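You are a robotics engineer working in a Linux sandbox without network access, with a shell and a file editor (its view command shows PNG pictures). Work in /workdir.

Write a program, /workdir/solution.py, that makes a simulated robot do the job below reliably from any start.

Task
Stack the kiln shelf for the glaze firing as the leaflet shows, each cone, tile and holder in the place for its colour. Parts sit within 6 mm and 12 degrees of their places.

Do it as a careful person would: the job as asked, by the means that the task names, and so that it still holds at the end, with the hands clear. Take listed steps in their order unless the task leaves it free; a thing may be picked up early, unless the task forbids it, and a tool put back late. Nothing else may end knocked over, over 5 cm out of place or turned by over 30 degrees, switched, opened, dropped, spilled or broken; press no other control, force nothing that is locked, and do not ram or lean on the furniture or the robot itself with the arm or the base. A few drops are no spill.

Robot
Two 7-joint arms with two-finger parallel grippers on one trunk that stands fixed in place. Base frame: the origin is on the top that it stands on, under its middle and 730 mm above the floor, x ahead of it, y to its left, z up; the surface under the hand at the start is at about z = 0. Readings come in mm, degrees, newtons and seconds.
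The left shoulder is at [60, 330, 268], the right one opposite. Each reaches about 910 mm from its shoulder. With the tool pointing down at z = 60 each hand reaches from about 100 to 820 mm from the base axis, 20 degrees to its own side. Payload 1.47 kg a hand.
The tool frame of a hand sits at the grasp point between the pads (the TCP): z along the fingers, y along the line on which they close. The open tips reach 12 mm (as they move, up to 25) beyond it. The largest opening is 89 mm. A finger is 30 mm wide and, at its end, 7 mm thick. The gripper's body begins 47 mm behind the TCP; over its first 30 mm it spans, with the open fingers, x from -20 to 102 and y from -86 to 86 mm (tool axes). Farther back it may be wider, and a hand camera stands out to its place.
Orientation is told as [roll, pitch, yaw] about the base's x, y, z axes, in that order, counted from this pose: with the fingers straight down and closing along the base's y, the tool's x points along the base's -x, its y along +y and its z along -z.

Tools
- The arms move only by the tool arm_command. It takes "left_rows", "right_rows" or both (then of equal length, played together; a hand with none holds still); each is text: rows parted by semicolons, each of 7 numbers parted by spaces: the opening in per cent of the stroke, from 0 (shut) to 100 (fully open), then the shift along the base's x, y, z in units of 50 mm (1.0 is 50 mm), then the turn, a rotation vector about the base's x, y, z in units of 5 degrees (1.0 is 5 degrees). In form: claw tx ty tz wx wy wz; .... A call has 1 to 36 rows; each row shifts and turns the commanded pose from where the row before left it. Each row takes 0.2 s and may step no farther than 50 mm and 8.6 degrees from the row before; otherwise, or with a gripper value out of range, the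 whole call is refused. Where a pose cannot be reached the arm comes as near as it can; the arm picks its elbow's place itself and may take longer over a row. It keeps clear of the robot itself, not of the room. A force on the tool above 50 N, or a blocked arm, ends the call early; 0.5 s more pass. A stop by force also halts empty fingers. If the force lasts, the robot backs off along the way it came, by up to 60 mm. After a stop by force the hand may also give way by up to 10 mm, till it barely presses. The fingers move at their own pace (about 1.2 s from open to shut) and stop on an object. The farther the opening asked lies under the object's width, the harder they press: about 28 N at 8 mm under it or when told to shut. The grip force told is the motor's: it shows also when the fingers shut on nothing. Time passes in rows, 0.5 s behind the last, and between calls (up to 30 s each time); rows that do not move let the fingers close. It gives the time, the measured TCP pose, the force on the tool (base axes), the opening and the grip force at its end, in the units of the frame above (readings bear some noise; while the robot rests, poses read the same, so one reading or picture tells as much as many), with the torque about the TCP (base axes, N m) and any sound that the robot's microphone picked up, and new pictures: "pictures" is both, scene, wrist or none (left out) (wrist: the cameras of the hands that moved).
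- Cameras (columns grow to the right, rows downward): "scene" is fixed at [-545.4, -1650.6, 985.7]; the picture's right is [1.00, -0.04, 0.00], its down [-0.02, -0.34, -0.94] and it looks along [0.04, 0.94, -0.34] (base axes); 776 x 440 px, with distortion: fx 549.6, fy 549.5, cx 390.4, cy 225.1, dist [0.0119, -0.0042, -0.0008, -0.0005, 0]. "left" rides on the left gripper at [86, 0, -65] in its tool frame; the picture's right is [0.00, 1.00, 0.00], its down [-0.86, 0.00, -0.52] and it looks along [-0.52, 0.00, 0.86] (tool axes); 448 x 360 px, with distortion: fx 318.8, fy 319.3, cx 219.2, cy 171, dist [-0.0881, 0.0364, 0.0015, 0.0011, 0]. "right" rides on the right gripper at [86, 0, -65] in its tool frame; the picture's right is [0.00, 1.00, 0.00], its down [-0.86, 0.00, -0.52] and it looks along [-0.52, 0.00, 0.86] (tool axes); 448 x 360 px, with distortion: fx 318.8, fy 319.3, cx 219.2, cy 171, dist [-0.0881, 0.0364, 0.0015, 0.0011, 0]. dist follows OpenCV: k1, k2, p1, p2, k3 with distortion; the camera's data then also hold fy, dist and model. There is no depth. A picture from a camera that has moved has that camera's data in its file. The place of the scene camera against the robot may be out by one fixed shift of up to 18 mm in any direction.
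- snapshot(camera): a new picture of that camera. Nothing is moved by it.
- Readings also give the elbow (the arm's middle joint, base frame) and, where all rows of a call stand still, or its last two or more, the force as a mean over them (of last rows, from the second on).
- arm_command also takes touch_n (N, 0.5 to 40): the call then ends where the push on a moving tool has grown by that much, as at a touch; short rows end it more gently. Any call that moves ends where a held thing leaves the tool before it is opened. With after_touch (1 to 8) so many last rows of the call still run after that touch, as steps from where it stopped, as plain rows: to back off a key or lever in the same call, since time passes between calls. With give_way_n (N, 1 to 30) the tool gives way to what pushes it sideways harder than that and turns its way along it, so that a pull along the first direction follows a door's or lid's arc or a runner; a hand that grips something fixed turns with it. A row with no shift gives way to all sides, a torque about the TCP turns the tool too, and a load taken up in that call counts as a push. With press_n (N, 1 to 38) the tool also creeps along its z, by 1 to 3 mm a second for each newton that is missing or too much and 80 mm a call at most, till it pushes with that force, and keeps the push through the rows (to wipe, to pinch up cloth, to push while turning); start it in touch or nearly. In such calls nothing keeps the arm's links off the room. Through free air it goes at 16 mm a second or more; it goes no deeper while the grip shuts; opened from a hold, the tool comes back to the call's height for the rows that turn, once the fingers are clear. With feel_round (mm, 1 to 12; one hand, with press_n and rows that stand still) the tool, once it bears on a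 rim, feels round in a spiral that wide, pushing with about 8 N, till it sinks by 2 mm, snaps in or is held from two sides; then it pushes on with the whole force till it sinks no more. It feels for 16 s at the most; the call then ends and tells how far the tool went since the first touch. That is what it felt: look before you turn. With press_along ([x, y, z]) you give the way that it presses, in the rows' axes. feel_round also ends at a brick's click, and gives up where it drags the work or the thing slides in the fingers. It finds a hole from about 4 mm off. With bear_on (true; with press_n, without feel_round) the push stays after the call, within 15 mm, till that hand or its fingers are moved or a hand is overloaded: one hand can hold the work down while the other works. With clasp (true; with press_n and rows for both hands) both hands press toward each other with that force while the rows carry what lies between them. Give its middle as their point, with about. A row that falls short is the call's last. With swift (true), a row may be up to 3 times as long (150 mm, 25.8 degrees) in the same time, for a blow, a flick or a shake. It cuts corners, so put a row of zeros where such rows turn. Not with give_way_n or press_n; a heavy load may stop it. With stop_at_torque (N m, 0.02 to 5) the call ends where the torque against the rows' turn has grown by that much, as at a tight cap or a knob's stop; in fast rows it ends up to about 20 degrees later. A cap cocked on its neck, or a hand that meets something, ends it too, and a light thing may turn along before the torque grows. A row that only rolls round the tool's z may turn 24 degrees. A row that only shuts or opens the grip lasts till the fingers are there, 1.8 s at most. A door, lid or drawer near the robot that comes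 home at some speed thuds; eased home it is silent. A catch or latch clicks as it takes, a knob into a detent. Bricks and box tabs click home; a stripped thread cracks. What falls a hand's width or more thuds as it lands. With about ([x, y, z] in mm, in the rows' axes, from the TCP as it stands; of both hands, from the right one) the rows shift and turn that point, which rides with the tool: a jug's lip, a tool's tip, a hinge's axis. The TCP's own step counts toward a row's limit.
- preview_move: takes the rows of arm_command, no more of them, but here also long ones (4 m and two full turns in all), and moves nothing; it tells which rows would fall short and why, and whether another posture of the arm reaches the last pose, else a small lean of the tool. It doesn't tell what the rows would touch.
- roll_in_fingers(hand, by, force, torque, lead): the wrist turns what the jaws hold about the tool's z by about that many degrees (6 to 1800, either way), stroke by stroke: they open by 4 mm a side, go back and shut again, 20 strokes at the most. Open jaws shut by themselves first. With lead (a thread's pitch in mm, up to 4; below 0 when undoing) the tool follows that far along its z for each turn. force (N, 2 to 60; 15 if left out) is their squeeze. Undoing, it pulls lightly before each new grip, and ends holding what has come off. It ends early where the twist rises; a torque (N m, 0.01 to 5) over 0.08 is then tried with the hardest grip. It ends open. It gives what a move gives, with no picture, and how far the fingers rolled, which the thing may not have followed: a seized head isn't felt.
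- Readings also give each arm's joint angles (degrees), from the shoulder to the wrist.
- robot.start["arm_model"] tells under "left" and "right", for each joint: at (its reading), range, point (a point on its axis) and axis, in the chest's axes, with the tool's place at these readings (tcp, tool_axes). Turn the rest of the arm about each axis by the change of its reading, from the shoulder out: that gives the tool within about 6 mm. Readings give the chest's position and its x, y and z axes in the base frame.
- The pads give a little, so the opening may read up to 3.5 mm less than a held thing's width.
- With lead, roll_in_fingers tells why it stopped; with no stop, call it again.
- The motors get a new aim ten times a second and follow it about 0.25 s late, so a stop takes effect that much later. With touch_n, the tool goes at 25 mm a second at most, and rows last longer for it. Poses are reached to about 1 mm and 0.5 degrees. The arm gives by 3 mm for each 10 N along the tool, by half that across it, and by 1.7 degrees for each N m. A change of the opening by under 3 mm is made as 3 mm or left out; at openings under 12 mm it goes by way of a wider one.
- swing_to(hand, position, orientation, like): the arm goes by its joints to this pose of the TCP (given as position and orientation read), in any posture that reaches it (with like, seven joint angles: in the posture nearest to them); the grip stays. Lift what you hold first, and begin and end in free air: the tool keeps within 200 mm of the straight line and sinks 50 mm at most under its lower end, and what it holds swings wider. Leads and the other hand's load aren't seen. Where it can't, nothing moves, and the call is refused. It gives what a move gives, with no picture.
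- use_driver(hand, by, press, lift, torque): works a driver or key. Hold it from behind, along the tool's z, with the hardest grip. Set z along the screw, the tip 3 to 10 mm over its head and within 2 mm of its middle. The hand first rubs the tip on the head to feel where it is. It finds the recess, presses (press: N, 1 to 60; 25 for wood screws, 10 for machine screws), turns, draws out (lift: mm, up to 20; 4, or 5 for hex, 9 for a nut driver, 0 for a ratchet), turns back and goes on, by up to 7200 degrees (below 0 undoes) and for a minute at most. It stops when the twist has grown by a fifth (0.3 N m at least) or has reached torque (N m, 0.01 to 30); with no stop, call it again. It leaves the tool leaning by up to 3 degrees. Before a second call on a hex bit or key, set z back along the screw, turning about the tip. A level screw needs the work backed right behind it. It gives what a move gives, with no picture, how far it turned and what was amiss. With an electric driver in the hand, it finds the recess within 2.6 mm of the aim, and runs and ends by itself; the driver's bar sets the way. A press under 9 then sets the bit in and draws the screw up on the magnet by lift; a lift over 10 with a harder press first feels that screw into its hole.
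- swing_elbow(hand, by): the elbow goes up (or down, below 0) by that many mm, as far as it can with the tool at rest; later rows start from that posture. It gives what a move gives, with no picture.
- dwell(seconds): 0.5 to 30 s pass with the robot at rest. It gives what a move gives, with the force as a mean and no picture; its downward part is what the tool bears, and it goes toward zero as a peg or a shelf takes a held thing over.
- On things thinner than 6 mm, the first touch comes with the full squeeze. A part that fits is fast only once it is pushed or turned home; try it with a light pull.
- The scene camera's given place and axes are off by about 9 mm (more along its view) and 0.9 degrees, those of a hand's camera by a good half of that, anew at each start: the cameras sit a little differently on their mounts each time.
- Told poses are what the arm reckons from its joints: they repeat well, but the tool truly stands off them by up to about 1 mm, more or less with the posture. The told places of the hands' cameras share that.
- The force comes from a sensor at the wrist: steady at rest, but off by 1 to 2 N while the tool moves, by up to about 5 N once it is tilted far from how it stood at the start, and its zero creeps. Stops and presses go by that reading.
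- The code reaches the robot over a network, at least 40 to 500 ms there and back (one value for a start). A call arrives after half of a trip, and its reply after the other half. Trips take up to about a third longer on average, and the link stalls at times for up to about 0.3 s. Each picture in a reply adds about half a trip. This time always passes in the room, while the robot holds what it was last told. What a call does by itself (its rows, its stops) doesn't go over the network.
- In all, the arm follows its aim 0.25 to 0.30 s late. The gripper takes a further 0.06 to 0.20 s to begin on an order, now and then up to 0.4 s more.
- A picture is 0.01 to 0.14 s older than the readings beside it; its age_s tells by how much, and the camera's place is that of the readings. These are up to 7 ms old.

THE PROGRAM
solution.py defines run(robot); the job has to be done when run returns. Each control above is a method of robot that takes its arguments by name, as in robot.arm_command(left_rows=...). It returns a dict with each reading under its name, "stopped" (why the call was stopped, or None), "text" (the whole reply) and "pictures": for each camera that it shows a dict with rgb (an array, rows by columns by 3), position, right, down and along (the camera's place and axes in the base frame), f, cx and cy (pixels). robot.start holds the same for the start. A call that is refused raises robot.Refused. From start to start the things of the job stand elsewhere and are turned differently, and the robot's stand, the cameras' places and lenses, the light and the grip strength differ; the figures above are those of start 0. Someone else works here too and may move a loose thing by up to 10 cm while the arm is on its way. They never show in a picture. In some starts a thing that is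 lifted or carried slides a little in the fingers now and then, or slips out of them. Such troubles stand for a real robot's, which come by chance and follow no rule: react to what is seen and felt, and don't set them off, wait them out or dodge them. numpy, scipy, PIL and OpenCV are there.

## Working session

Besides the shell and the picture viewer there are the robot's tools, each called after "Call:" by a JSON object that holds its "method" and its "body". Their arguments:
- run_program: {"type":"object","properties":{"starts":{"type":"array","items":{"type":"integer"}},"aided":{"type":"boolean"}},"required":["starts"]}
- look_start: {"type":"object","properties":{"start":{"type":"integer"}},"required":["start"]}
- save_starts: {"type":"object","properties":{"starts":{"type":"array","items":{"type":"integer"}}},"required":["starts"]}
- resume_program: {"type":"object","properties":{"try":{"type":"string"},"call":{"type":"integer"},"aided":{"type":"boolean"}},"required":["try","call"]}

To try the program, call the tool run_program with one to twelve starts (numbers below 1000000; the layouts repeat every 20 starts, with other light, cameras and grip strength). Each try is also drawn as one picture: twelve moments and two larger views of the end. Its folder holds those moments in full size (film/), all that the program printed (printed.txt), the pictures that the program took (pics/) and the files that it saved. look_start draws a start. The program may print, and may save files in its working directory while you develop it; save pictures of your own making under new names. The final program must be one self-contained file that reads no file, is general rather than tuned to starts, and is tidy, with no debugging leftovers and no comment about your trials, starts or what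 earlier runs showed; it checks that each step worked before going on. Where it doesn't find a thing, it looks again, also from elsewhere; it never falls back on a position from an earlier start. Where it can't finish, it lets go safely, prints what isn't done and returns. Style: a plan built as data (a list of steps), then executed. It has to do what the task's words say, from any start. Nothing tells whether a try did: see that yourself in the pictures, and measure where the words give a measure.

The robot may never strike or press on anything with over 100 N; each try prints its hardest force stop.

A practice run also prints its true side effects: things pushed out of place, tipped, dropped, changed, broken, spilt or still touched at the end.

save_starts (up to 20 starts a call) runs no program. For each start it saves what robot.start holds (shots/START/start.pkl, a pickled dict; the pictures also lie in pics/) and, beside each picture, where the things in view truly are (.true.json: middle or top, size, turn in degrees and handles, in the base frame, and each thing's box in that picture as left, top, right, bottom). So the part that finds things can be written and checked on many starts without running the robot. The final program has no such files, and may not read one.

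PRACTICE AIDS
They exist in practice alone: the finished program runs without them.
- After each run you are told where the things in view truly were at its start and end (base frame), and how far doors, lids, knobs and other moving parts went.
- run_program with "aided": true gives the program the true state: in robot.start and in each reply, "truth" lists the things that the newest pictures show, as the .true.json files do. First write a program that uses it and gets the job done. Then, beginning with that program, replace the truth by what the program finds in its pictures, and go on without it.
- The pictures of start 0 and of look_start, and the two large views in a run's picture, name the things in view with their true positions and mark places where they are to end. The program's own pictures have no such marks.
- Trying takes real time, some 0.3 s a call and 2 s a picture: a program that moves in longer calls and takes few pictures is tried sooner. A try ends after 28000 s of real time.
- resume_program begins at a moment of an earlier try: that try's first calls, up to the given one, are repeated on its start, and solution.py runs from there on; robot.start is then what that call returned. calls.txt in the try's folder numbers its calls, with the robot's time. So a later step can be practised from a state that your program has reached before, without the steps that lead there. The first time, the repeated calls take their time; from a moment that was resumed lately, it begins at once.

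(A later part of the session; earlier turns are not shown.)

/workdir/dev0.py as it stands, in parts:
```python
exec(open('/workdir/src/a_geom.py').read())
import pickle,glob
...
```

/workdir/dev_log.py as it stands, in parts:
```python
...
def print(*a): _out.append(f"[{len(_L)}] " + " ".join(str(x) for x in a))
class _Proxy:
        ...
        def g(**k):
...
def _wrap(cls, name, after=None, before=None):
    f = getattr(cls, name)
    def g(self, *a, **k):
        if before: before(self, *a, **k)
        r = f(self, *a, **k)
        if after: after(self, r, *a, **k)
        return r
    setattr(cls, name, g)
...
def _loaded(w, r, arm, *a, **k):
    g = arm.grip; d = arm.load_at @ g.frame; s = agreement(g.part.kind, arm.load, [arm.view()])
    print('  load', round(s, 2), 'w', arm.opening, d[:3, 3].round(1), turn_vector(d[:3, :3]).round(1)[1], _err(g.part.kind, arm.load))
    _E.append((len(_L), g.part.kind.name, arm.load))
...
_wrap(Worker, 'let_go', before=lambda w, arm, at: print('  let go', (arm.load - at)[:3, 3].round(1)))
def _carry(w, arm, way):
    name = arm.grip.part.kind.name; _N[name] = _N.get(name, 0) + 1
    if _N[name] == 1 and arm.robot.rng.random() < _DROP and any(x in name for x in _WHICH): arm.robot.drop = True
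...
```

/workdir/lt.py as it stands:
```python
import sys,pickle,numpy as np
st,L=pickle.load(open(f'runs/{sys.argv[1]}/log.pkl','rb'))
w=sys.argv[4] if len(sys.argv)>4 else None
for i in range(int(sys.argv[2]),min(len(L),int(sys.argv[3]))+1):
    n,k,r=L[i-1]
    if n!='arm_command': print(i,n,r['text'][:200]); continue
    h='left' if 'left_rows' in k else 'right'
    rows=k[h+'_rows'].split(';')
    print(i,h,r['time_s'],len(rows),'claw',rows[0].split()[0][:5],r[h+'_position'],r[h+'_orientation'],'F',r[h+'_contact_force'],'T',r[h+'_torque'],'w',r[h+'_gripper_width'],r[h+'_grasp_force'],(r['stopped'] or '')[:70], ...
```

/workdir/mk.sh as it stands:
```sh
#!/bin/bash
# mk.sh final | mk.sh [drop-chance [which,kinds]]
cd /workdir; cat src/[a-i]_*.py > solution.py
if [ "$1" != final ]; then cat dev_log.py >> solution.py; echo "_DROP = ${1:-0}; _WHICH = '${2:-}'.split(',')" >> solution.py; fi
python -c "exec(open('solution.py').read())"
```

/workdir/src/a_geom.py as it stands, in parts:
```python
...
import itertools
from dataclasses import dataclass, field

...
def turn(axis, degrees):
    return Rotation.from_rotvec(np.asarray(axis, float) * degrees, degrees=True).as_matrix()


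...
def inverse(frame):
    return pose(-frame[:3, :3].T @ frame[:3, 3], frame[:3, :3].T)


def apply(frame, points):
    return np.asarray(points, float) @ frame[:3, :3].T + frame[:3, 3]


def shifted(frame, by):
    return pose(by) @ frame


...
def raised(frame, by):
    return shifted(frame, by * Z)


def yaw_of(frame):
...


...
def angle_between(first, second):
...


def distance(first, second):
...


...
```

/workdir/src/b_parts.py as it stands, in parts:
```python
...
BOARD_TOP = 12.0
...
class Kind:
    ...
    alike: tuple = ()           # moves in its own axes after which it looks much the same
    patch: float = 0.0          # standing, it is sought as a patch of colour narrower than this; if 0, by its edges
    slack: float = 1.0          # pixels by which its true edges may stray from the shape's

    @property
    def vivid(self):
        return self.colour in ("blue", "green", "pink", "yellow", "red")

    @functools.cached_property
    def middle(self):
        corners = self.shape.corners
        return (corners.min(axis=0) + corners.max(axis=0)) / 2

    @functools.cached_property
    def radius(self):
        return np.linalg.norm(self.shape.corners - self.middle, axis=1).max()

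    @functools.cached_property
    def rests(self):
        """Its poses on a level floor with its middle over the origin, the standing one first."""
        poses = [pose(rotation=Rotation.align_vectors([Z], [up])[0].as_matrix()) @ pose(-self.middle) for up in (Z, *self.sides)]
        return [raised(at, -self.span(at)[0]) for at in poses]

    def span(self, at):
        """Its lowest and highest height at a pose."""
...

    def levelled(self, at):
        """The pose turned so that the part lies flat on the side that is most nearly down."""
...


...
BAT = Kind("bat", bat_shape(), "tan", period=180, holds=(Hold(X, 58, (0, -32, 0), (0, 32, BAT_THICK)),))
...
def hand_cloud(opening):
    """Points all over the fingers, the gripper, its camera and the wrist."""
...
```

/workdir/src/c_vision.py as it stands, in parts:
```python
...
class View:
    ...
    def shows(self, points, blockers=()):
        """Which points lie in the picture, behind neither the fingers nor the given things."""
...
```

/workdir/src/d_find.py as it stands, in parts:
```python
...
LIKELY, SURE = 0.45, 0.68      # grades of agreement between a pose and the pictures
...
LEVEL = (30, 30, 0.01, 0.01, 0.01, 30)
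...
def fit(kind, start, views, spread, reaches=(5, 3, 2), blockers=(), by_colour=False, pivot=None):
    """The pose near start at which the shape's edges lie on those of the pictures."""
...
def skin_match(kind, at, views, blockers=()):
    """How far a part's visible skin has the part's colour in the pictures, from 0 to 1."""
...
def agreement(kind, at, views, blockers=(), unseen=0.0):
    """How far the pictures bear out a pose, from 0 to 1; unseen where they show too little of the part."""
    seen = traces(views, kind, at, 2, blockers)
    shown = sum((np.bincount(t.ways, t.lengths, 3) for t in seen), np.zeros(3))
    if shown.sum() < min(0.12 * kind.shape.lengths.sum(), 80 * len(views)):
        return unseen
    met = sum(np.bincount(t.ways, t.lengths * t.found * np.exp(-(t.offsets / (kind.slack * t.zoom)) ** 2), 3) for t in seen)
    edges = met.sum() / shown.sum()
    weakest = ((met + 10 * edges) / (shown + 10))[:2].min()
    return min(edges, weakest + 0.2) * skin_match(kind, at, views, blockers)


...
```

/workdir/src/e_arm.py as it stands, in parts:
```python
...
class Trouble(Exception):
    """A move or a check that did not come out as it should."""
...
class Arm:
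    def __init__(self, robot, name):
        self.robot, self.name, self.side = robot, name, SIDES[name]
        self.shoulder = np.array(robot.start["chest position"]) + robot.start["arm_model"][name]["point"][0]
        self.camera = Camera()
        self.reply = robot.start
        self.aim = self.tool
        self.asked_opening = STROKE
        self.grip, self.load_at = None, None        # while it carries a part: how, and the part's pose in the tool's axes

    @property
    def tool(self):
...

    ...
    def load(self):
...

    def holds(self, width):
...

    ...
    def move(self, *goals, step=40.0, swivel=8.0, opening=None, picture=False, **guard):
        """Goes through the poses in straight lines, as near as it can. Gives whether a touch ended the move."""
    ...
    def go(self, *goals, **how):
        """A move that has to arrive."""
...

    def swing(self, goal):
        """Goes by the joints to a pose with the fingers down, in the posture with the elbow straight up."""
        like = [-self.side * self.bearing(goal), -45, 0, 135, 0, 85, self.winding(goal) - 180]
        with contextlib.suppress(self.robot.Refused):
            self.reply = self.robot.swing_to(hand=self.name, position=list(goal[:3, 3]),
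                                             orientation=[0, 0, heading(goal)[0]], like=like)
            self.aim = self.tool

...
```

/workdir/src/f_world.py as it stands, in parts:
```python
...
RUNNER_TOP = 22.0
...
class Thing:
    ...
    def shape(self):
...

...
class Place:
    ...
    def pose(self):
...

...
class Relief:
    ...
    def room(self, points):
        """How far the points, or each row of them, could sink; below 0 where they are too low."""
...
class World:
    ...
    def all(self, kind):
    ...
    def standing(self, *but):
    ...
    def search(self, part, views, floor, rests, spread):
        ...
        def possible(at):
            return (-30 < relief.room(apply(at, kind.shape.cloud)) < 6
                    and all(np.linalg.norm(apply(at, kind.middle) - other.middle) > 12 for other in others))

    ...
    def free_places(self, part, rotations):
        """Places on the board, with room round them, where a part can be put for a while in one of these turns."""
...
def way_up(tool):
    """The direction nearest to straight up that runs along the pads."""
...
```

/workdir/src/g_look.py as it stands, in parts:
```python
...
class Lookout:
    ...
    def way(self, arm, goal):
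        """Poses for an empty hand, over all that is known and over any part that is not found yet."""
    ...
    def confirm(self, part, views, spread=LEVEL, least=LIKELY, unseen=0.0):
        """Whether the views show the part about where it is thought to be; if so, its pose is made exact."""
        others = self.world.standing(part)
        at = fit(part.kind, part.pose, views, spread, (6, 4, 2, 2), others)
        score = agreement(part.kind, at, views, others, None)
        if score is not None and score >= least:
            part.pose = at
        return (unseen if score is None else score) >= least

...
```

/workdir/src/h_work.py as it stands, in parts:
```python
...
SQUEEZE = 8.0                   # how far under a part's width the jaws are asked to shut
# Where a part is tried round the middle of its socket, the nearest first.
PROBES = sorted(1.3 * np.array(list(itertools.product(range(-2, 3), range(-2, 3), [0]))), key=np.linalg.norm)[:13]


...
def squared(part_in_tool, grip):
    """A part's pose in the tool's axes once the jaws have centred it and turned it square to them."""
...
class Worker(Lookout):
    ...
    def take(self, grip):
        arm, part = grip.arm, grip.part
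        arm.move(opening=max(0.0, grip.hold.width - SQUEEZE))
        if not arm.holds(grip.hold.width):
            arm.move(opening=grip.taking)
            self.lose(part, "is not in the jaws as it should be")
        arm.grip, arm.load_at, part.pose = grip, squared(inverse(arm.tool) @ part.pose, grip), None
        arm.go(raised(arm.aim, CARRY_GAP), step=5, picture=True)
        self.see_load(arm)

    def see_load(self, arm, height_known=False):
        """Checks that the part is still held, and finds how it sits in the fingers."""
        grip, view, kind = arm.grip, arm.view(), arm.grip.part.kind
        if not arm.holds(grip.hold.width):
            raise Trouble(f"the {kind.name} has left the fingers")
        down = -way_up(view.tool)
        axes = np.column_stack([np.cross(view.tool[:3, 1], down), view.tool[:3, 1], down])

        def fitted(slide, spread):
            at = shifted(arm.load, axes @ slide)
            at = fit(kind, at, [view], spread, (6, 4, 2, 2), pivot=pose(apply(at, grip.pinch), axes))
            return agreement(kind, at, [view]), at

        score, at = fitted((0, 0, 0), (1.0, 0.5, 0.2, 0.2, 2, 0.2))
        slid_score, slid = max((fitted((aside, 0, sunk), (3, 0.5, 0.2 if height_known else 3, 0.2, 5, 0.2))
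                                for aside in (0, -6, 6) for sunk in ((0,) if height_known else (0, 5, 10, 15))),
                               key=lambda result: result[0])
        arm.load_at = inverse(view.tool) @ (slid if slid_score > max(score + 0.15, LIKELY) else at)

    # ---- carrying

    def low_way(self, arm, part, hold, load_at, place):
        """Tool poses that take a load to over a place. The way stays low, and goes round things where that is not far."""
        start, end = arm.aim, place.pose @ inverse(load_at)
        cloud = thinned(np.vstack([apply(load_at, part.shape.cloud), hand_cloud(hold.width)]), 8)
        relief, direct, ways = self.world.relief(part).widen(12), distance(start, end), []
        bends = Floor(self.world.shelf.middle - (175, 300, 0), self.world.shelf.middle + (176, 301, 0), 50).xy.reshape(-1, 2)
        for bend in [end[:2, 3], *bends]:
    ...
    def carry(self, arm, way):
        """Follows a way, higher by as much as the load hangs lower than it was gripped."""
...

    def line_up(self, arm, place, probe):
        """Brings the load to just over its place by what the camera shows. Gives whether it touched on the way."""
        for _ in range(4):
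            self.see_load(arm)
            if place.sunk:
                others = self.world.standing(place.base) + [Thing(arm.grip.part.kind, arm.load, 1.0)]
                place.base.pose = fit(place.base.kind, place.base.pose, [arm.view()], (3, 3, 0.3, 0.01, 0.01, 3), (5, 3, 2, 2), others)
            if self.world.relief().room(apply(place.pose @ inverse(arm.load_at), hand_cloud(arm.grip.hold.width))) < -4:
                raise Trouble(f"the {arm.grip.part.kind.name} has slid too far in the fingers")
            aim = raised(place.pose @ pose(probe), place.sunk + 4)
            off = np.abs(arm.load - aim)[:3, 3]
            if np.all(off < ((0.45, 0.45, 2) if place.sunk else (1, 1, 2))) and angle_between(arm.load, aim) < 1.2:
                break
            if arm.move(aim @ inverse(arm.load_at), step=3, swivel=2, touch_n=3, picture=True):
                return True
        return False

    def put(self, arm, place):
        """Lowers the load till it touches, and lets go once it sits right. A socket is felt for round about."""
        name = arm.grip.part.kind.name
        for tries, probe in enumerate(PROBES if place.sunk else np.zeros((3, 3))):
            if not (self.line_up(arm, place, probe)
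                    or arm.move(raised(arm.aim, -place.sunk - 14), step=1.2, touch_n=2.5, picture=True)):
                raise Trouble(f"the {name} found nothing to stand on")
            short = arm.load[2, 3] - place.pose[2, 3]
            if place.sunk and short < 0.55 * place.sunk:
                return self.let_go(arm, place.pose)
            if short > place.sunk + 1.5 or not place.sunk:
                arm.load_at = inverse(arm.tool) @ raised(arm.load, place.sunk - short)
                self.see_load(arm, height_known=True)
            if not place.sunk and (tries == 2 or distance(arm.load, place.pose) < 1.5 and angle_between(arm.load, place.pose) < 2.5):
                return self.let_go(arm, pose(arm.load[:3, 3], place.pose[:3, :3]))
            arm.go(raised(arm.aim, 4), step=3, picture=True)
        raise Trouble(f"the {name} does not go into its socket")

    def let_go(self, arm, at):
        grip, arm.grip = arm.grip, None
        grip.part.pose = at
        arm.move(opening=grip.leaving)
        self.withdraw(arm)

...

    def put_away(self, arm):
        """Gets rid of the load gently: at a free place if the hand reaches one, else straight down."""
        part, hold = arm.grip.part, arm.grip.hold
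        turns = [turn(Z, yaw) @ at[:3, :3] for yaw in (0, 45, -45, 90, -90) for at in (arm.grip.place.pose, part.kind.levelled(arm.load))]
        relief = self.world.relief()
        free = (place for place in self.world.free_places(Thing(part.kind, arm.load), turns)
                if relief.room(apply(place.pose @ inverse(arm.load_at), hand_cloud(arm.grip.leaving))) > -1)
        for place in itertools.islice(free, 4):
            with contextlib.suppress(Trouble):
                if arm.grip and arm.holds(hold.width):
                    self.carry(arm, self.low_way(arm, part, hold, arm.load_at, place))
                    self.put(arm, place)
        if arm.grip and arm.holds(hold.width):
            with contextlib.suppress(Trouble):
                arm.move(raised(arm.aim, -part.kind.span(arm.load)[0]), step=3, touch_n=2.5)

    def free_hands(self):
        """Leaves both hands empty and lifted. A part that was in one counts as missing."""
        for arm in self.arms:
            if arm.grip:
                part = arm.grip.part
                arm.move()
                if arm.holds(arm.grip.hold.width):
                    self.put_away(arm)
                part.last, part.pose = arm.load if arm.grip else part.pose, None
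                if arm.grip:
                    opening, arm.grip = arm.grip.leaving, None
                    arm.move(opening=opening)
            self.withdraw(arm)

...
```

```bash
cd /workdir && python rl.py 015_start3 4 0.9 63 64 66 68 69 70 137 138 && python lt.py 015_start3 62 71 blue.phone; python lt.py 015_start3 136 140 'green phone'
```

```text
62 right 183.2 1 claw 58.49 [378.1, -182.5, 35.5] [0.1, 0.2, -90.3] F [0.4, 0.1, -0.2] T [-0.01, 0.01, 0.0] w 59.2 16.6  []
63 right 184.9 5 claw 58.49 [378.6, -183.1, 55.8] [0.0, 0.2, -90.3] F [0.2, 0.0, -1.0] T [0.0, 0.03, -0.01] w 59.2 16.7  []
64 right 190.1 22 claw 58.49 [362.6, -19.4, 68.3] [0.0, 0.1, -89.9] F [0.4, 0.2, -1.0] T [-0.03, 0.06, 0.0] w 59.2 16.6  []
65 right 192.4 7 claw 58.49 [362.3, -20.2, 52.3] [-0.3, 2.0, -89.8] F [0.3, 0.2, -0.6] T [-0.05, 0.05, 0.0] w 59.2 16.2  []
66 right 194.2 13 claw 58.49 [362.4, -19.9, 48.4] [-0.3, 1.9, -89.9] F [0.0, 0.3, 0.2] T [-0.09, 0.01, -0.01] w 59.2 16.4 stopped in row 5 (right hand): the force on the tool changed by as muc []
67 right 195.8 3 claw 58.49 [362.2, -20.0, 52.7] [-0.3, 2.0, -89.8] F [0.0, 0.0, -1.1] T [0.0, 0.01, 0.0] w 59.2 16.9  []
68 right 197.0 2 claw 58.49 [363.7, -20.0, 52.1] [0.1, 0.1, -89.9] F [0.6, 0.2, -1.2] T [-0.03, 0.09, 0.0] w 59.2 17.0  []
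69 right 198.3 2 claw 58.49 [363.6, -19.1, 52.1] [0.4, -1.6, -90.0] F [0.5, 0.0, -1.3] T [-0.01, 0.08, -0.01] w 59.2 16.8  []
70 right 200.0 4 claw 58.49 [363.9, -15.2, 49.1] [0.2, -5.7, -89.9] F [0.1, 0.2, -0.3] T [-0.08, 0.0, -0.02] w 59.2 16.0 stopped in row 4 (right hand): the force on the tool changed by as muc []
71 right 201.7 1 claw 89.98 [363.9, -15.0, 49.0] [0.2, -5.6, -89.9] F [0.1, 0.5, -0.2] T [-0.09, 0.01, 0.0] w 79.9 0.1  []
136 left 352.6 6 claw 58.49 [362.2, -15.3, 132.7] [-0.3, -0.4, 89.0] F [-0.5, 0.3, -0.9] T [-0.03, -0.08, -0.02] w 59.6 20.5  [([362.0, -22.0, 130.0], -91.0, 0)]
137 left 357.8 21 claw 58.49 [361.4, 170.6, 55.0] [-0.3, -0.3, 89.9] F [-0.1, 0.4, -1.3] T [-0.05, -0.02, -0.02] w 59.6 19.8  [([362.0, 164.0, 52.0], -90.0, 0)]
138 left 359.9 7 claw 58.49 [361.9, 170.8, 44.0] [-0.3, 0.2, 89.9] F [-0.2, 0.4, -0.8] T [-0.06, -0.02, -0.02] w 59.6 16.0 stopped in row 6 (left hand): the force on the tool changed by as much [([362.0, 166.0, 42.0], -90.0, 5)]
139 left 361.3 3 claw 58.49 [361.3, 170.8, 47.9] [-0.3, 0.2, 89.9] F [-0.3, 0.6, -1.0] T [-0.07, -0.05, -0.02] w 59.6 16.6  [([362.0, 166.0, 46.0], -90.0, 5)]
140 left 362.4 1 claw 58.49 [361.2, 170.9, 47.8] [-0.3, 0.2, 89.9] F [-0.3, 0.5, -0.9] T [-0.06, -0.04, -0.02] w 59.6 16.7  []
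```

View /workdir/pics/a.png

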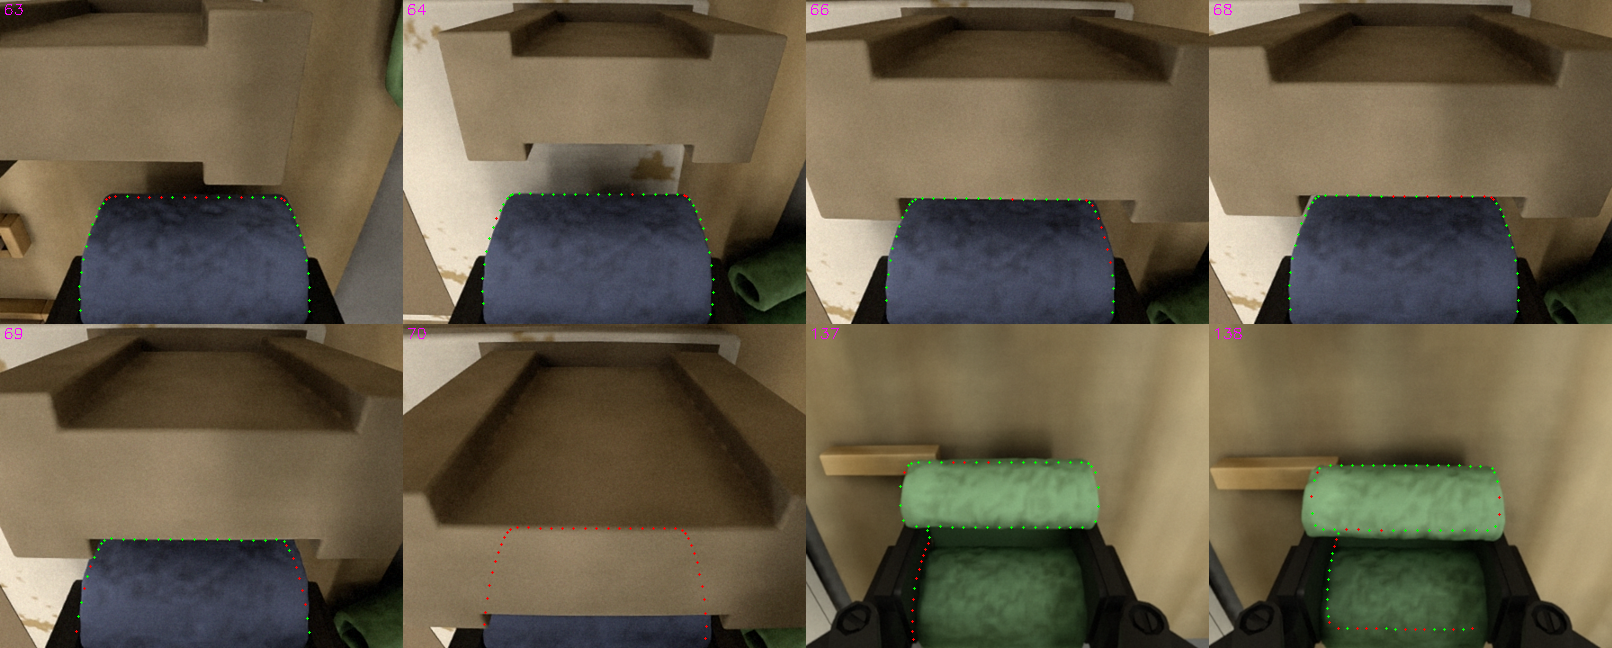

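```bash
cd /workdir && python - <<'E'
import re
def sub(f,a,b,n=1):
    s=open(f).read(); assert s.count(a)>=1,(f,a); open(f,'w').write(s.replace(a,b) if n==0 else s.replace(a,b,n))
sub('src/a_geom.py','from dataclasses import dataclass, field','from dataclasses import dataclass, field, replace')
sub('src/b_parts.py','''    @functools.cached_property
    def middle(self):
        corners = self.shape''','''    @functools.cached_property
    def shaded(self):
        """The same without its colour, which is lost in the shade between the fingers."""
        return replace(self, colour="")

    @functools.cached_property
    def middle(self):
        corners = self.shape''')
sub('src/d_find.py','''    return min(edges, weakest + 0.2) * skin_match(kind, at, views, blockers)
''','''    return min(edges, weakest + 0.2) * (skin_match(kind, at, views, blockers) if kind.colour else 1.0)


def refit(kind, at, views, blockers, tight, loose, shifts, pivot=None):
    """A pose made exact within the tight spread, or within the loose one where the pictures clearly ask for that.

    Gives the agreement (None where too little shows), the pose, and whether it took the loose spread.
    """
    def fitted(shift, spread):
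        moved = fit(kind, shifted(at, shift), views, spread, (6, 4, 2, 2), blockers,
                    pivot=None if pivot is None else shifted(pivot, shift))
        return agreement(kind, moved, views, blockers, None), moved

    score, near = fitted(np.zeros(3), tight)
    if score is not None and score < SURE:
        far_score, far = max((fitted(shift, loose) for shift in shifts),
                             key=lambda result: (result[0] or 0) - distance(result[1], at) / 100)
        if (far_score or 0) > max(score + 0.15, LIKELY + 0.1):
            return far_score, far, True
    return score, near, False
''')
sub('src/f_world.py','''            return (-30 < relief.room(apply(at, kind.shape.cloud)) < 6
''','''            return (-30 < relief.room(apply(at, kind.shape.cloud)) < 6 + (RUNNER_TOP - BOARD_TOP) * (kind is BAT)
''')
sub('src/g_look.py','''        others = self.world.standing(part)
        at = fit(part.kind, part.pose, views, spread, (6, 4, 2, 2), others)
        score = agreement(part.kind, at, views, others, None)
''','''        shifts = [np.zeros(3)] + [turn(Z, yaw_of(part.pose) + way) @ X * 6 for way in range(0, 360, 90)]
        score, at, _ = refit(part.kind, part.pose, views, self.world.standing(part), spread, LEVEL, shifts)
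''')
sub('src/e_arm.py','''        self.grip, self.load_at = None, None        # while it carries a part: how, and the part's pose in the tool's axes
''','''        self.grip = None                            # how it holds a part, while it does
        self.seat, self.load_at = None, None        # the part in the tool's axes: as taken or last slid, and as last seen
''')
sub('src/e_arm.py','''    def swing(self, goal):''','''    def feel_round(self):
        """Rubs a load round on a rim, till it sinks into the hole or the search is given up."""
        with contextlib.suppress(Trouble):
            self.move(press_n=6, feel_round=4, press_along=[0, 0, -1], picture=True)
        self.aim = self.tool

    def swing(self, goal):''')
s=open('src/h_work.py').read()
a=s.index('    def see_load('); b=s.index('    # ---- carrying')
s=s[:a]+'''    def see_load(self, arm, height_known=False):
        """Checks that the part is still held, and finds how it sits in the fingers."""
        grip, view, kind = arm.grip, arm.view(), arm.grip.part.kind
        if not arm.holds(grip.hold.width):
            raise Trouble(f"the {kind.name} has left the fingers")
        at, down = view.tool @ arm.seat, -way_up(view.tool)
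        axes = np.column_stack([np.cross(view.tool[:3, 1], down), view.tool[:3, 1], down])
        slides = [axes @ (aside, 0, sunk) for aside in (0, -6, 6) for sunk in ((0,) if height_known else (0, 5, 10, 15))]
        score, seen, slid = refit(kind.shaded, at, [view], self.world.standing(), (0.7, 0.5, 0.2, 0.2, 0.8, 0.2),
                                  (3, 0.5, 0.2 if height_known else 3, 0.2, 5, 0.2), slides, pose(apply(at, grip.pinch), axes))
        arm.load_at = inverse(view.tool) @ (seen if (score or 0) > 0.3 else at)
        if slid:
            arm.seat = arm.load_at

'''+s[b:]
s=s.replace('''        arm.grip, arm.load_at, part.pose = grip, squared(inverse(arm.tool) @ part.pose, grip), None
''','''        arm.seat = arm.load_at = squared(inverse(arm.tool) @ part.pose, grip)
        arm.grip, part.pose = grip, None
''')
a=s.index('    def line_up('); b=s.index('    def let_go(')
s=s[:a]+'''    def line_up(self, arm, place, probe):
        """Brings the load to just over its place by what the camera shows. Gives whether it touched on the way."""
        for tries in range(3):
            self.see_load(arm)
            if place.sunk:
                others = self.world.standing(place.base) + [Thing(arm.grip.part.kind, arm.load, 1.0)]
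                place.base.pose = fit(place.base.kind, place.base.pose, [arm.view()], (2, 2, 0.1, 0.01, 0.01, 1), (5, 3, 2, 2), others)
            if self.world.relief().room(apply(place.pose @ inverse(arm.load_at), hand_cloud(arm.grip.hold.width))) < -4:
                raise Trouble(f"the {arm.grip.part.kind.name} has slid too far in the fingers")
            aim = raised(place.pose @ pose(probe), place.sunk + 4)
            if tries == 2 or np.all(np.abs(arm.load - aim)[:3, 3] < (1, 1, 2)) and angle_between(arm.load, aim) < 1.2:
                return False
            if arm.move(aim @ inverse(arm.load_at), step=3, swivel=2, touch_n=3, picture=True):
                return True

    def put(self, arm, place):
        """Lowers the load till it touches, and lets go once it sits right. A socket is felt for round about."""
        name = arm.grip.part.kind.name
        for tries, probe in enumerate(PROBES if place.sunk else np.zeros((3, 3))):
            if not (self.line_up(arm, place, probe)
                    or arm.move(raised(arm.aim, -place.sunk - 14), step=1.2, touch_n=2.5, picture=True)):
                raise Trouble(f"the {name} found nothing to stand on")
            touched = arm.load[2, 3]
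            if place.sunk and touched - place.pose[2, 3] > 3:
                arm.feel_round()
            short = arm.load[2, 3] - place.pose[2, 3]
            if place.sunk and (short < 0.5 * place.sunk or touched - arm.load[2, 3] > 0.6 * place.sunk):
                return self.let_go(arm, place.pose)
            if short > place.sunk + 1.5 or not place.sunk:
                arm.seat = arm.load_at = inverse(arm.tool) @ raised(arm.load, place.sunk - short)
                self.see_load(arm, height_known=True)
            if not place.sunk and (tries == 2 or distance(arm.load, place.pose) < 2 and angle_between(arm.load, place.pose) < 4):
                return self.let_go(arm, pose(arm.load[:3, 3], place.pose[:3, :3]))
            arm.go(raised(arm.aim, 4), step=3, picture=True)
        raise Trouble(f"the {name} does not go into its socket")

'''+s[b:]
s=s.replace('''# Where a part is tried round the middle of its socket, the nearest first.
PROBES = sorted(1.3 * np.array(list(itertools.product(range(-2, 3), range(-2, 3), [0]))), key=np.linalg.norm)[:13]
''','''PROBES = ((0, 0, 0), (0, 0, 0), (2, 2, 0), (-2, -2, 0))     # where the feeling for a socket begins, try by try
''')
a=s.index('    def put_away('); b=s.index('    def free_hands(')
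s=s[:a]+'''    def put_away(self, arm):
        """Gets rid of the load gently: at a free place if the hand reaches one, else straight down."""
        grip, relief = arm.grip, self.world.relief()
        kind, width = grip.part.kind, grip.hold.width
        turns = [turn(Z, yaw) @ at[:3, :3] for yaw in (0, 45, -45, 90, -90) for at in (grip.place.pose, kind.levelled(arm.load))]
        free = (place for place in self.world.free_places(Thing(kind, arm.load), turns)
                if relief.room(apply(place.pose @ inverse(arm.load_at), hand_cloud(grip.leaving))) > -1)
        for place in itertools.islice(free, 4):
            with contextlib.suppress(Trouble):
                if arm.grip and arm.holds(width):
                    self.carry(arm, self.low_way(arm, grip.part, grip.hold, arm.load_at, place))
                    self.put(arm, place)
        if arm.grip and arm.holds(width):
            with contextlib.suppress(Trouble):
                arm.move(raised(arm.aim, -kind.span(arm.load)[0]), step=3, touch_n=2.5)

'''+s[b:]
open('src/h_work.py','w').write(s)
sub('dev_log.py',"s = agreement(g.part.kind, arm.load, [arm.view()])","s = agreement(g.part.kind.shaded, arm.load, [arm.view()], w.world.standing())")
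sub('dev_log.py',"def _carry(w","_wrap(Arm, 'feel_round', lambda a, r: print('  feel', [l for l in a.reply['text'].split('\\n') if 'first touch' in l], a.reply['stopped']))\ndef _carry(w")
E
./mk.sh
```

```text
(no output)
```

Call:
{"method": "run_program", "body": {"starts": [1,3], "aided": true}}

```text
start 1: the program ran to its end; ended at 640 s after 231 calls; force stops 0; side effects: none; picture: runs/017_start1/film.png
truly, at the start (base frame, mm): kiln prop middle [340.0, 168.0, 40.0], turned -64.0 degrees; kiln prop middle [341.0, 307.0, 40.0], turned -106.0 degrees; narrow kiln bat middle [463.0, 240.0, 27.0], turned -90.0 degrees; test setter middle [204.0, 1.0, 21.0], turned -81.0 degrees; pale blue glaze tile middle [318.0, -215.0, 42.0], turned -90.0 degrees; unfired blue phone holder middle [428.0, -136.0, 32.0], turned -90.0 degrees; pale green glaze tile middle [318.0, -145.0, 42.0], turned -90.0 degrees; unfired green phone holder middle [461.0, -231.0, 32.0], turned -77.0 degrees; marked kiln shelf middle [353.0, 25.0, 18.0], turned -90.0 degrees; kiln load ware board middle [353.0, 25.0, 11.0], turned -90.0 degrees; glaze load leaflet middle [628.0, 295.0, 133.0], turned -90.0 degrees
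truly, at the end (base frame, mm): kiln prop middle [413.0, -55.0, 52.0], turned -90.0 degrees; kiln prop middle [411.0, 105.0, 52.0], turned -90.0 degrees; narrow kiln bat middle [413.0, 27.0, 84.0], turned 90.0 degrees; test setter middle [299.0, 25.0, 33.0], turned -90.0 degrees; pink witness cone middle [299.0, 93.0, 66.0], turned -90.0 degrees; yellow witness cone middle [299.0, 63.0, 66.0], turned -90.0 degrees; white witness cone middle [299.0, 32.0, 66.0], turned -90.0 degrees; pale blue glaze tile middle [299.0, -5.0, 61.0], turned -90.0 degrees; unfired blue phone holder middle [414.0, 26.0, 44.0], turned -90.0 degrees; pale green glaze tile middle [299.0, -39.0, 61.0], turned -90.0 degrees; unfired green phone holder middle [414.0, 27.0, 109.0], turned -90.0 degrees; stout former middle [428.0, -649.0, 21.0], turned -90.0 degrees; former rest middle [428.0, -670.0, 6.0], turned -90.0 degrees; black tray middle [238.0, -725.0, 15.0], turned -90.0 degrees; glaze load leaflet middle [628.0, 295.0, 133.0], turned -90.0 degrees
[231] The shelf is stacked.
[231] cpu 41 calls 231 troubles 1

start 3: the program ran to its end; ended at 621 s after 246 calls; force stops 0; side effects: none; picture: runs/017_start3/film.png
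truly, at the start (base frame, mm): kiln prop middle [302.0, 173.0, 40.0], turned 41.0 degrees; kiln prop middle [290.0, 273.0, 40.0], turned 68.0 degrees; narrow kiln bat middle [413.0, 190.0, 27.0], turned -90.0 degrees; test setter middle [145.0, 188.0, 21.0], turned -134.0 degrees; pink witness cone middle [188.0, -230.0, 45.0], turned -90.0 degrees; yellow witness cone middle [188.0, -290.0, 45.0], turned -90.0 degrees; white witness cone middle [188.0, -170.0, 45.0], turned -90.0 degrees; pale blue glaze tile middle [268.0, -265.0, 42.0], turned -90.0 degrees; unfired blue phone holder middle [378.0, -186.0, 32.0], turned -90.0 degrees; pale green glaze tile middle [268.0, -195.0, 42.0], turned -90.0 degrees; unfired green phone holder middle [474.0, -86.0, 30.0], turned 95.0 degrees; glaze load leaflet middle [579.0, 217.0, 133.0], turned -90.0 degrees; marked kiln shelf middle [303.0, -25.0, 18.0], turned -90.0 degrees; kiln load ware board middle [303.0, -25.0, 11.0], turned -90.0 degrees
truly, at the end (base frame, mm): kiln prop middle [364.0, -105.0, 52.0], turned 90.0 degrees; kiln prop middle [363.0, 53.0, 52.0], turned 90.0 degrees; narrow kiln bat middle [363.0, -26.0, 84.0], turned 90.0 degrees; test setter middle [246.0, -27.0, 33.0], turned -88.0 degrees; pink witness cone middle [243.0, 41.0, 66.0], turned -88.0 degrees; yellow witness cone middle [245.0, 10.0, 66.0], turned -85.0 degrees; white witness cone middle [245.0, -21.0, 66.0], turned -88.0 degrees; pale blue glaze tile middle [248.0, -57.0, 61.0], turned -88.0 degrees; unfired blue phone holder middle [362.0, -23.0, 44.0], turned -90.0 degrees; pale green glaze tile middle [248.0, -91.0, 61.0], turned -88.0 degrees; unfired green phone holder middle [362.0, -23.0, 109.0], turned -89.0 degrees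; stout former middle [378.0, -699.0, 21.0], turned -90.0 degrees; former rest middle [378.0, -720.0, 6.0], turned -90.0 degrees; glaze load leaflet middle [579.0, 217.0, 133.0], turned -90.0 degrees
[246] The shelf is stacked.
[246] cpu 35 calls 246 troubles 0
```

```bash
cd /workdir && grep -v "  load" runs/017_start1/dev.txt | tail -n +12; echo; tail -n +12 runs/017_start3/dev.txt
```

```text
[22] GRIP prop left w 56 yaw 116 90 lean 0 0 to [412. -54.  24.] open 76.0 76.0 cost 1.2 cpu 23
[23]   confirm prop True 0.73 err [-0.6  0.  -0.5] 0.5 tilt 0/0
[32]   let go [0. 0. 0.]
[36]   confirm prop True 0.79 err [-0.4  0.4 -0.5] 0.1 tilt 0/0
[39] GRIP prop left w 56 yaw -106 -90 lean 0 0 to [412. 106.  24.] open 76.0 76.0 cost 0.4 cpu 25
[40]   confirm prop True 0.75 err [-0.2  0.9 -0.5] 0.1 tilt 0/0
[49]   let go [0. 0. 0.]
[53]   confirm prop True 0.83 err [ 0.1  0.2 -0.7] -0.2 tilt 0/0
[55] GRIP blue holder right w 60 yaw -90 -90 lean 0 0 to [412.  26.  24.] open 80.0 80.0 cost 0.8 cpu 26
[56]   confirm blue holder True 0.75 err [-1.5 -0.6  0.1] -0.3 tilt 0/0
[65]   let go [0. 0. 0.]
[69]   confirm blue holder True 0.79 err [-2.   1.3  0.4] 0.0 tilt 0/0
[72] GRIP bat left w 58 yaw -90 90 lean 0 0 to [412.  26.  79.] open 78.0 78.0 cost 1.1 cpu 27
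[73]   confirm bat True 0.82 err [-0.6  0.8 -0. ] -0.0 tilt 0/0
[84]   let go [0. 0. 0.]
[88]   confirm bat True 0.66 err [-0.3  0.   0. ] 0.3 tilt 0/0
[90] GRIP green holder right w 60 yaw -77 -90 lean 0 0 to [412.  26.  89.] open 80.0 80.0 cost 0.9 cpu 28
[91]   confirm green holder True 0.75 err [-0.5  0.2  0.1] 0.2 tilt 0/0
[94] Trouble: the green holder is not between the fingers
[104] search green holder (np.float64(0.82), [413.0, -169.0, 32.0], 9, 0) err [-1.   1.   0.2] 0.2 tilt 0/0
[106] GRIP green holder right w 60 yaw -81 -90 lean 0 0 to [412.  26.  89.] open 80.0 80.0 cost 0.9 cpu 30
[107]   confirm green holder True 0.77 err [-0.8 -0.3  0.2] 0.2 tilt 0/0
[116]   let go [0. 0. 0.]
[120]   confirm green holder True 0.8 err [-2.5  0.6  0.3] 0.2 tilt 0/0
[123] GRIP setter right w 45 yaw -81 -90 lean 0 0 to [297.  26.  24.] open 65.0 65.0 cost 0.7 cpu 32
[124]   confirm setter True 0.86 err [-1.6  0.1  0. ] 0.4 tilt 0/0
[133]   let go [0. 0. 0.]
[137]   confirm setter True 0.86 err [-2.   1.1  0.2] 0.1 tilt 0/0
[139] GRIP yellow cone right w 15 yaw -90 -90 lean 0 0 to [297.  63.  33.] open 35.0 35.0 cost 5.9 cpu 33
[140]   confirm yellow cone True 0.87 err [-1.1  0.3  0. ] -0.7 tilt 0/0
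[150]   feel ['the right tool went since the first touch: [-0.2, -0.6, -8.3]'] stopped in row 1 (right hand): it sank and bears again, or is held from two sides; the commanded pose is now the measured one
[150]   let go [ 0.6 -0.7 -0.1]
[154]   confirm yellow cone True 0.74 err [-1.3  0.6  0.2] -0.2 tilt 0/0
[157] GRIP pink cone right w 15 yaw -91 -90 lean 0 0 to [297.  94.  33.] open 35.0 35.0 cost 1.9 cpu 34
[158]   confirm pink cone True 0.87 err [-1.1 -0.2  0. ] -1.3 tilt 0/0
[168]   let go [ 0.3 -0.4  0. ]
[172]   confirm pink cone True 0.79 err [-1.6  0.4  0.2] 0.2 tilt 0/0
[175] GRIP white cone right w 15 yaw -91 -90 lean 0 0 to [297.  32.  33.] open 35.0 35.0 cost 1.8 cpu 36
[176]   confirm white cone True 0.85 err [-1.4  0.1  0. ] 0.6 tilt 0/0
[185]   let go [ 0.6  0.4 -0.2]
[189]   confirm white cone True 0.8 err [-1.8  0.3  0.2] -0.1 tilt 0/0
[191] GRIP blue tile right w 6 yaw 180 -180 lean 0 0 to [297.  -4.  33.] open 26.0 14.0 cost 0.4 cpu 37
[192]   confirm blue tile True 0.85 err [-1.5  1.3  0. ] -0.1 tilt 0/0
[201]   let go [-0.5 -0.7 -2.2]
[205]   confirm blue tile True 0.67 err [-1.8  1.2  2.2] -0.5 tilt 0/0
[207] GRIP green tile right w 6 yaw -180 -180 lean 0 0 to [297. -38.  33.] open 26.0 20.0 cost 0.4 cpu 38
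[208]   confirm green tile True 0.82 err [-1.5  0.8  0. ] 0.0 tilt 0/0
[217]   let go [ 0.3 -0.4 -2. ]
[221]   confirm green tile True 0.62 err [-1.5  1.6  2.2] -0.3 tilt 0/0
[230]   review blue tile True 0.38 err [-0.8  0.7  2.2] -0.6 tilt 0/0
[230]   review green tile True 0.39 err [0.1 1.3 2.2] -0.2 tilt 0/0
[231] The shelf is stacked.
[231] cpu 41 calls 231 troubles 1

[22] GRIP prop left w 56 yaw 41 90 lean 0 0 to [ 363. -104.   24.] open 76.0 76.0 cost 1.4 cpu 18
[23]   confirm prop True 0.76 err [-1.2  1.  -0.5] 0.1 tilt 0/0
[29]   load 0.76 w 56.0 [0.1 1.2 0.6] -0.0 err [-0.9  1.8 -0.6] -0.1 tilt 0/0
[30]   load 0.72 w 56.0 [-0.4  0.9  0.6] -0.1 err [-1.4  2.  -0.5] -0.1 tilt 0/0
[31]   load 0.74 w 56.0 [-0.3  0.6  0.7] -0.1 err [-1.1  1.5 -0.4] -0.1 tilt 0/0
[32]   load 0.74 w 56.0 [-0.3  0.8  0.6] 0.1 err [-0.5  1.2 -0.6] -0.1 tilt 0/0
[32]   let go [0. 0. 0.]
[36]   confirm prop True 0.82 err [-0.1  1.3 -0.6] -0.0 tilt 0/0
[39] GRIP prop left w 56 yaw 68 90 lean 0 0 to [362.  56.  24.] open 76.0 76.0 cost 0.4 cpu 19
[40]   confirm prop True 0.72 err [-1.5  0.3 -0.5] 0.6 tilt 0/0
[46]   load 0.71 w 56.0 [-1.5  1.   0.1] 0.0 err [-1.7  1.4 -0.4] 0.5 tilt 0/0
[47]   load 0.72 w 56.0 [-1.6  0.6  0.1] 0.1 err [-1.1  1.3  0.3] -0.0 tilt 0/0
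[48]   load 0.75 w 56.0 [-1.3  0.2  0.2] 0.0 err [-0.5  1.1  0.3] -0.0 tilt 0/0
[49]   load 0.74 w 56.0 [-1.4  0.3  0.2] 0.0 err [-0.5  1.1  0.5] -0.0 tilt 0/0
[50]   load 0.68 w 56.0 [-1.8  0.7  0.5] 0.1 err [-1.6  1.1 -0.5] -0.0 tilt 0/0
[50]   let go [0. 0. 0.]
[54]   confirm prop True 0.76 err [-1.3  1.4 -0.5] -0.0 tilt 0/0
[57] GRIP blue holder right w 60 yaw -90 -90 lean 0 0 to [363. -24.  24.] open 80.0 80.0 cost 0.4 cpu 20
[58]   confirm blue holder True 0.74 err [-0.3 -1.9  0.1] -0.3 tilt 0/0
[64]   load 0.86 w 59.2 [ 0.9 -0.  -0.6] -0.5 err [ 0.3 -1.4 -1. ] -0.3 tilt 0/0
[65]   load 0.89 w 59.2 [ 1.  -0.4 -0.5] -0.6 err [ 0.  -1.3 -0.6] 0.1 tilt 1/0
[66]   load 0.0 w 59.2 [ 0.1 -0.  -0.7] -0.1 err [ 0.1 -2.3 -0.1] 0.2 tilt 0/0
[67]   load 0.0 w 59.2 [ 0.1  0.  -0.7] -0.1 err [-0.1 -2.2 -0.9] 0.2 tilt 0/0
[67]   let go [0. 0. 0.]
[71]   confirm blue holder True 0.81 err [ 0.5 -0.8  0.2] -0.0 tilt 0/0
[73] GRIP bat left w 58 yaw -90 90 lean 0 0 to [363. -24.  79.] open 78.0 78.0 cost 1.1 cpu 21
[74]   confirm bat True 0.86 err [-0.8  0.4 -0. ] 0.2 tilt 0/0
[80]   load 0.9 w 58.0 [0.2 0.5 0.7] -0.8 err [ 0.6  0.8 -0.2] 0.3 tilt 1/0
[82]   load 0.85 w 58.0 [0.2 1.  0.6] -0.6 err [-1.6  1.3 -0.6] 0.2 tilt 1/0
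[83]   load 0.89 w 58.0 [0.2 0.7 0.7] -0.7 err [-0.5  0.9 -1. ] 0.3 tilt 0/0
[84]   load 0.86 w 58.0 [0.2 0.4 0.6] -0.5 err [-1.2  0.9 -0.6] 0.3 tilt 0/0
[85]   load 0.9 w 58.0 [0.2 0.7 0.9] -0.7 err [-1.4  1.3 -1.1] 0.3 tilt 0/1
[85]   let go [0. 0. 0.]
[89]   confirm bat True 0.79 err [-1.2  1.3 -0.1] 0.3 tilt 0/0
[91] GRIP green holder right w 60 yaw 96 -90 lean -20 0 to [363. -24.  89.] open 80.0 80.0 cost 4.0 cpu 22
[92]   confirm green holder True 0.75 err [-0.7 -0.2  0.2] 0.4 tilt 20/20
[98]   load 0.85 w 59.2 [-0.9  0.2  0.2] -0.7 err [-0.6  0.1  0.6] 0.0 tilt 20/19
[100]   load 0.81 w 59.2 [ 0.  -0.   0.2] -0.3 err [ 0.1 -1.8 -0.1] -0.3 tilt 0/1
[101]   load 0.8 w 59.2 [ 0.4 -0.   0.1] 0.1 err [ 0.1 -1.7 -0.2] 0.1 tilt 1/1
[102]   load 0.81 w 59.2 [0.1 0.  0.6] 0.4 err [ 0.5 -1.4 -0.9] 0.1 tilt 1/1
[102]   let go [0. 0. 0.]
[106]   confirm green holder True 0.8 err [ 0.2 -1.   0.1] -0.1 tilt 0/0
[111] GRIP setter left w 45 yaw 46 90 lean -15 -15 to [248. -25.  24.] open 65.0 65.0 cost 10.4 cpu 23
[112]   confirm setter True 0.88 err [-2.1  0.2 -0. ] 0.0 tilt 0/0
[118]   load 0.9 w 44.8 [-1.1  1.1  0.9] -0.3 err [-1.6  1.8 -0.1] -0.3 tilt 0/0
[119]   load 0.92 w 44.8 [-1.8  0.6  1. ] -0.3 err [-0.6  1.5 -0.4] 0.2 tilt 0/0
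[120]   load 0.93 w 44.8 [-1.3  0.8  0.8] -0.3 err [-1.   0.5  0.1] 0.2 tilt 0/0
[121]   load 0.92 w 44.8 [-1.8  0.8  1. ] -0.5 err [-1.1  1.4 -0.2] 0.2 tilt 0/0
[121]   let go [0. 0. 0.]
[125]   confirm setter True 0.77 err [-0.8  1.8 -0.2] 0.3 tilt 0/0
[131] GRIP yellow cone right w 15 yaw -1 0 lean 30 30 to [247.  13.  33.] open 35.0 35.0 cost 16.5 cpu 25
[132]   confirm yellow cone True 0.9 err [-0.2 -0.3  0. ] -0.3 tilt 0/0
[138]   load 0.77 w 14.8 [-0.5  0.3 -0.5] 0.4 err [ 0.1  0.4 -0.3] -0.2 tilt 0/0
[140]   load 0.73 w 14.8 [-0.5  0.8 -0.6] 0.3 err [ 0.5  0.6 -0.1] 0.3 tilt 0/0
[142]   feel ['the right tool went since the first touch: [2.8, 1.7, -0.4]'] None
[142]   load 0.73 w 15.3 [-2.   0.6  1. ] 0.5 err [ 0.7 -0.  -2.1] -0.6 tilt 1/1
[143]   load 0.76 w 15.3 [-1.9  0.6  1.1] 0.4 err [ 0.7  0.7 -2.1] -0.6 tilt 0/0
[144]   load 0.76 w 15.3 [-1.7  0.9  1.2] 0.4 err [ 0.8  0.3 -1.8] -0.1 tilt 0/0
[146]   feel ['the right tool went since the first touch: [-3.8, -1.8, -9.8]'] stopped in row 1 (right hand): it sank and bears again, or is held from two sides; the commanded pose is now the measured one
[146]   let go [-2.4 -0.4 -1.5]
[150]   confirm yellow cone True 0.77 err [-0.1  0.1 -0.1] -1.1 tilt 0/0
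[150]   review prop True 0.39 err [ 0.4 -0.3 -0.6] -0.3 tilt 0/0
[153] GRIP green holder right w 60 yaw -90 -90 lean 0 0 to [363. -24.  89.] open 80.0 80.0 cost 0.4 cpu 27
[154]   confirm green holder True 0.79 err [ 0.3 -2.4  0.1] -0.7 tilt 0/0
[160]   load 0.88 w 59.6 [ 0.4 -0.1  0.7] -0.3 err [-0.3 -0.9  0.2] -1.1 tilt 1/0
[161]   load 0.91 w 59.6 [ 0.3 -0.3  0.7] -0.2 err [ 0.3 -1.2 -0.7] -1.1 tilt 0/0
[162]   load 0.92 w 59.6 [ 0.1 -0.3  0.6] -0.1 err [ 0.5 -1.3 -0.3] -1.0 tilt 0/0
[163]   load 0.93 w 59.6 [-0.1 -0.4  0.8] -0.2 err [ 0.2 -1.2 -0.9] -0.9 tilt 0/0
[163]   let go [0. 0. 0.]
[167]   confirm green holder True 0.79 err [ 0.2 -0.8  0.1] -0.4 tilt 0/0
[169] GRIP pink cone left w 15 yaw 88 92 lean 30 30 to [244.  40.  33.] open 35.0 35.0 cost 9.3 cpu 28
[170]   confirm pink cone True 0.85 err [-0.1  1.9  0. ] 0.5 tilt 0/0
[177]   load 0.77 w 14.8 [ 0.7  1.1 -0.9] 0.1 err [-0.3  1.3  0.7] 0.4 tilt 0/0
[178]   load 0.82 w 14.8 [ 0.5  0.9 -1. ] 0.4 err [-1.4  1.8  0.4] 0.1 tilt 0/0
[179]   load 0.84 w 14.8 [ 0.4  1.  -1.1] 0.2 err [-1.5  2.1 -0.3] 0.4 tilt 0/1
[181]   feel ['the left tool went since the first touch: [-0.5, 0.8, -8.0]'] stopped in row 1 (left hand): it sank and bears again, or is held from two sides; the commanded pose is now the measured one
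[181]   let go [-0.7  0.3  0. ]
[185]   confirm pink cone True 0.8 err [-0.7  0.3 -0.1] -1.1 tilt 0/0
[187] GRIP white cone right w 15 yaw -92 -88 lean 0 0 to [245. -21.  33.] open 35.0 35.0 cost 5.1 cpu 29
[188]   confirm white cone True 0.89 err [ 0.1 -0.2  0. ] -0.8 tilt 0/0
[194]   load 0.82 w 14.8 [-0.4 -0.1 -0.5] 0.0 err [-0.3 -0.5  0.5] -0.0 tilt 0/0
[195]   load 0.78 w 14.8 [-0.5 -0.1 -0.6] 0.3 err [ 0.2 -0.9  0.7] 0.1 tilt 0/0
[196]   load 0.0 w 14.8 [ 0.1 -0.  -0.5] -0.1 err [ 0.4 -0.6  0.5] 0.1 tilt 0/0
[198]   feel ['the right tool went since the first touch: [-0.4, -0.6, -8.5]'] stopped in row 1 (right hand): it sank and bears again, or is held from two sides; the commanded pose is now the measured one
[198]   let go [-0.6  0.1  0.2]
[202]   confirm white cone True 0.79 err [ 0.2  0.  -0.1] 0.4 tilt 0/0
[205] GRIP blue tile right w 6 yaw 178 -178 lean 0 0 to [247. -57.  33.] open 26.0 20.0 cost 2.1 cpu 30
[206]   confirm blue tile True 0.77 err [-0.5 -0.   0. ] -0.4 tilt 0/0
[212]   load 0.78 w 6.0 [-1.1 -0.7  0.2] 0.1 err [-1.  -0.5 -0.3] -0.2 tilt 0/0
[213]   load 0.74 w 6.0 [-0.6 -0.7  0.2] 0.1 err [-0.9 -0.3 -0.1] 0.2 tilt 0/0
[214]   load 0.74 w 6.0 [-0.9 -0.7  0.2] 0.0 err [-0.2 -0.8 -0.4] 0.2 tilt 0/0
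[215]   let go [ 0.2 -0.  -2.2]
[219]   confirm blue tile True 0.64 err [ 0.2 -0.3  1.9] -0.5 tilt 0/0
[222] GRIP green tile right w 6 yaw 180 -178 lean 0 0 to [249. -91.  33.] open 26.0 20.0 cost 0.4 cpu 31
[223]   confirm green tile True 0.91 err [-0.6 -0.1  0. ] -0.1 tilt 0/0
[229]   load 0.71 w 6.0 [-0.2 -0.8 -0.2] -0.0 err [-0.5  0.  -0.5] 0.2 tilt 0/0
[230]   load 0.73 w 6.0 [ 0.3 -1.  -0.2] -0.3 err [-0.7 -0.3  0.5] 0.4 tilt 0/0
[231]   load 0.7 w 6.0 [-0.2 -0.9 -0.2] -0.2 err [-0.5  0.4 -0.4] 0.4 tilt 0/1
[232]   let go [-1.   0.  -1.8]
[236]   confirm green tile True 0.66 err [0.  0.4 1.8] -1.4 tilt 0/0
[246] The shelf is stacked.
[246] cpu 35 calls 246 troubles 0
```

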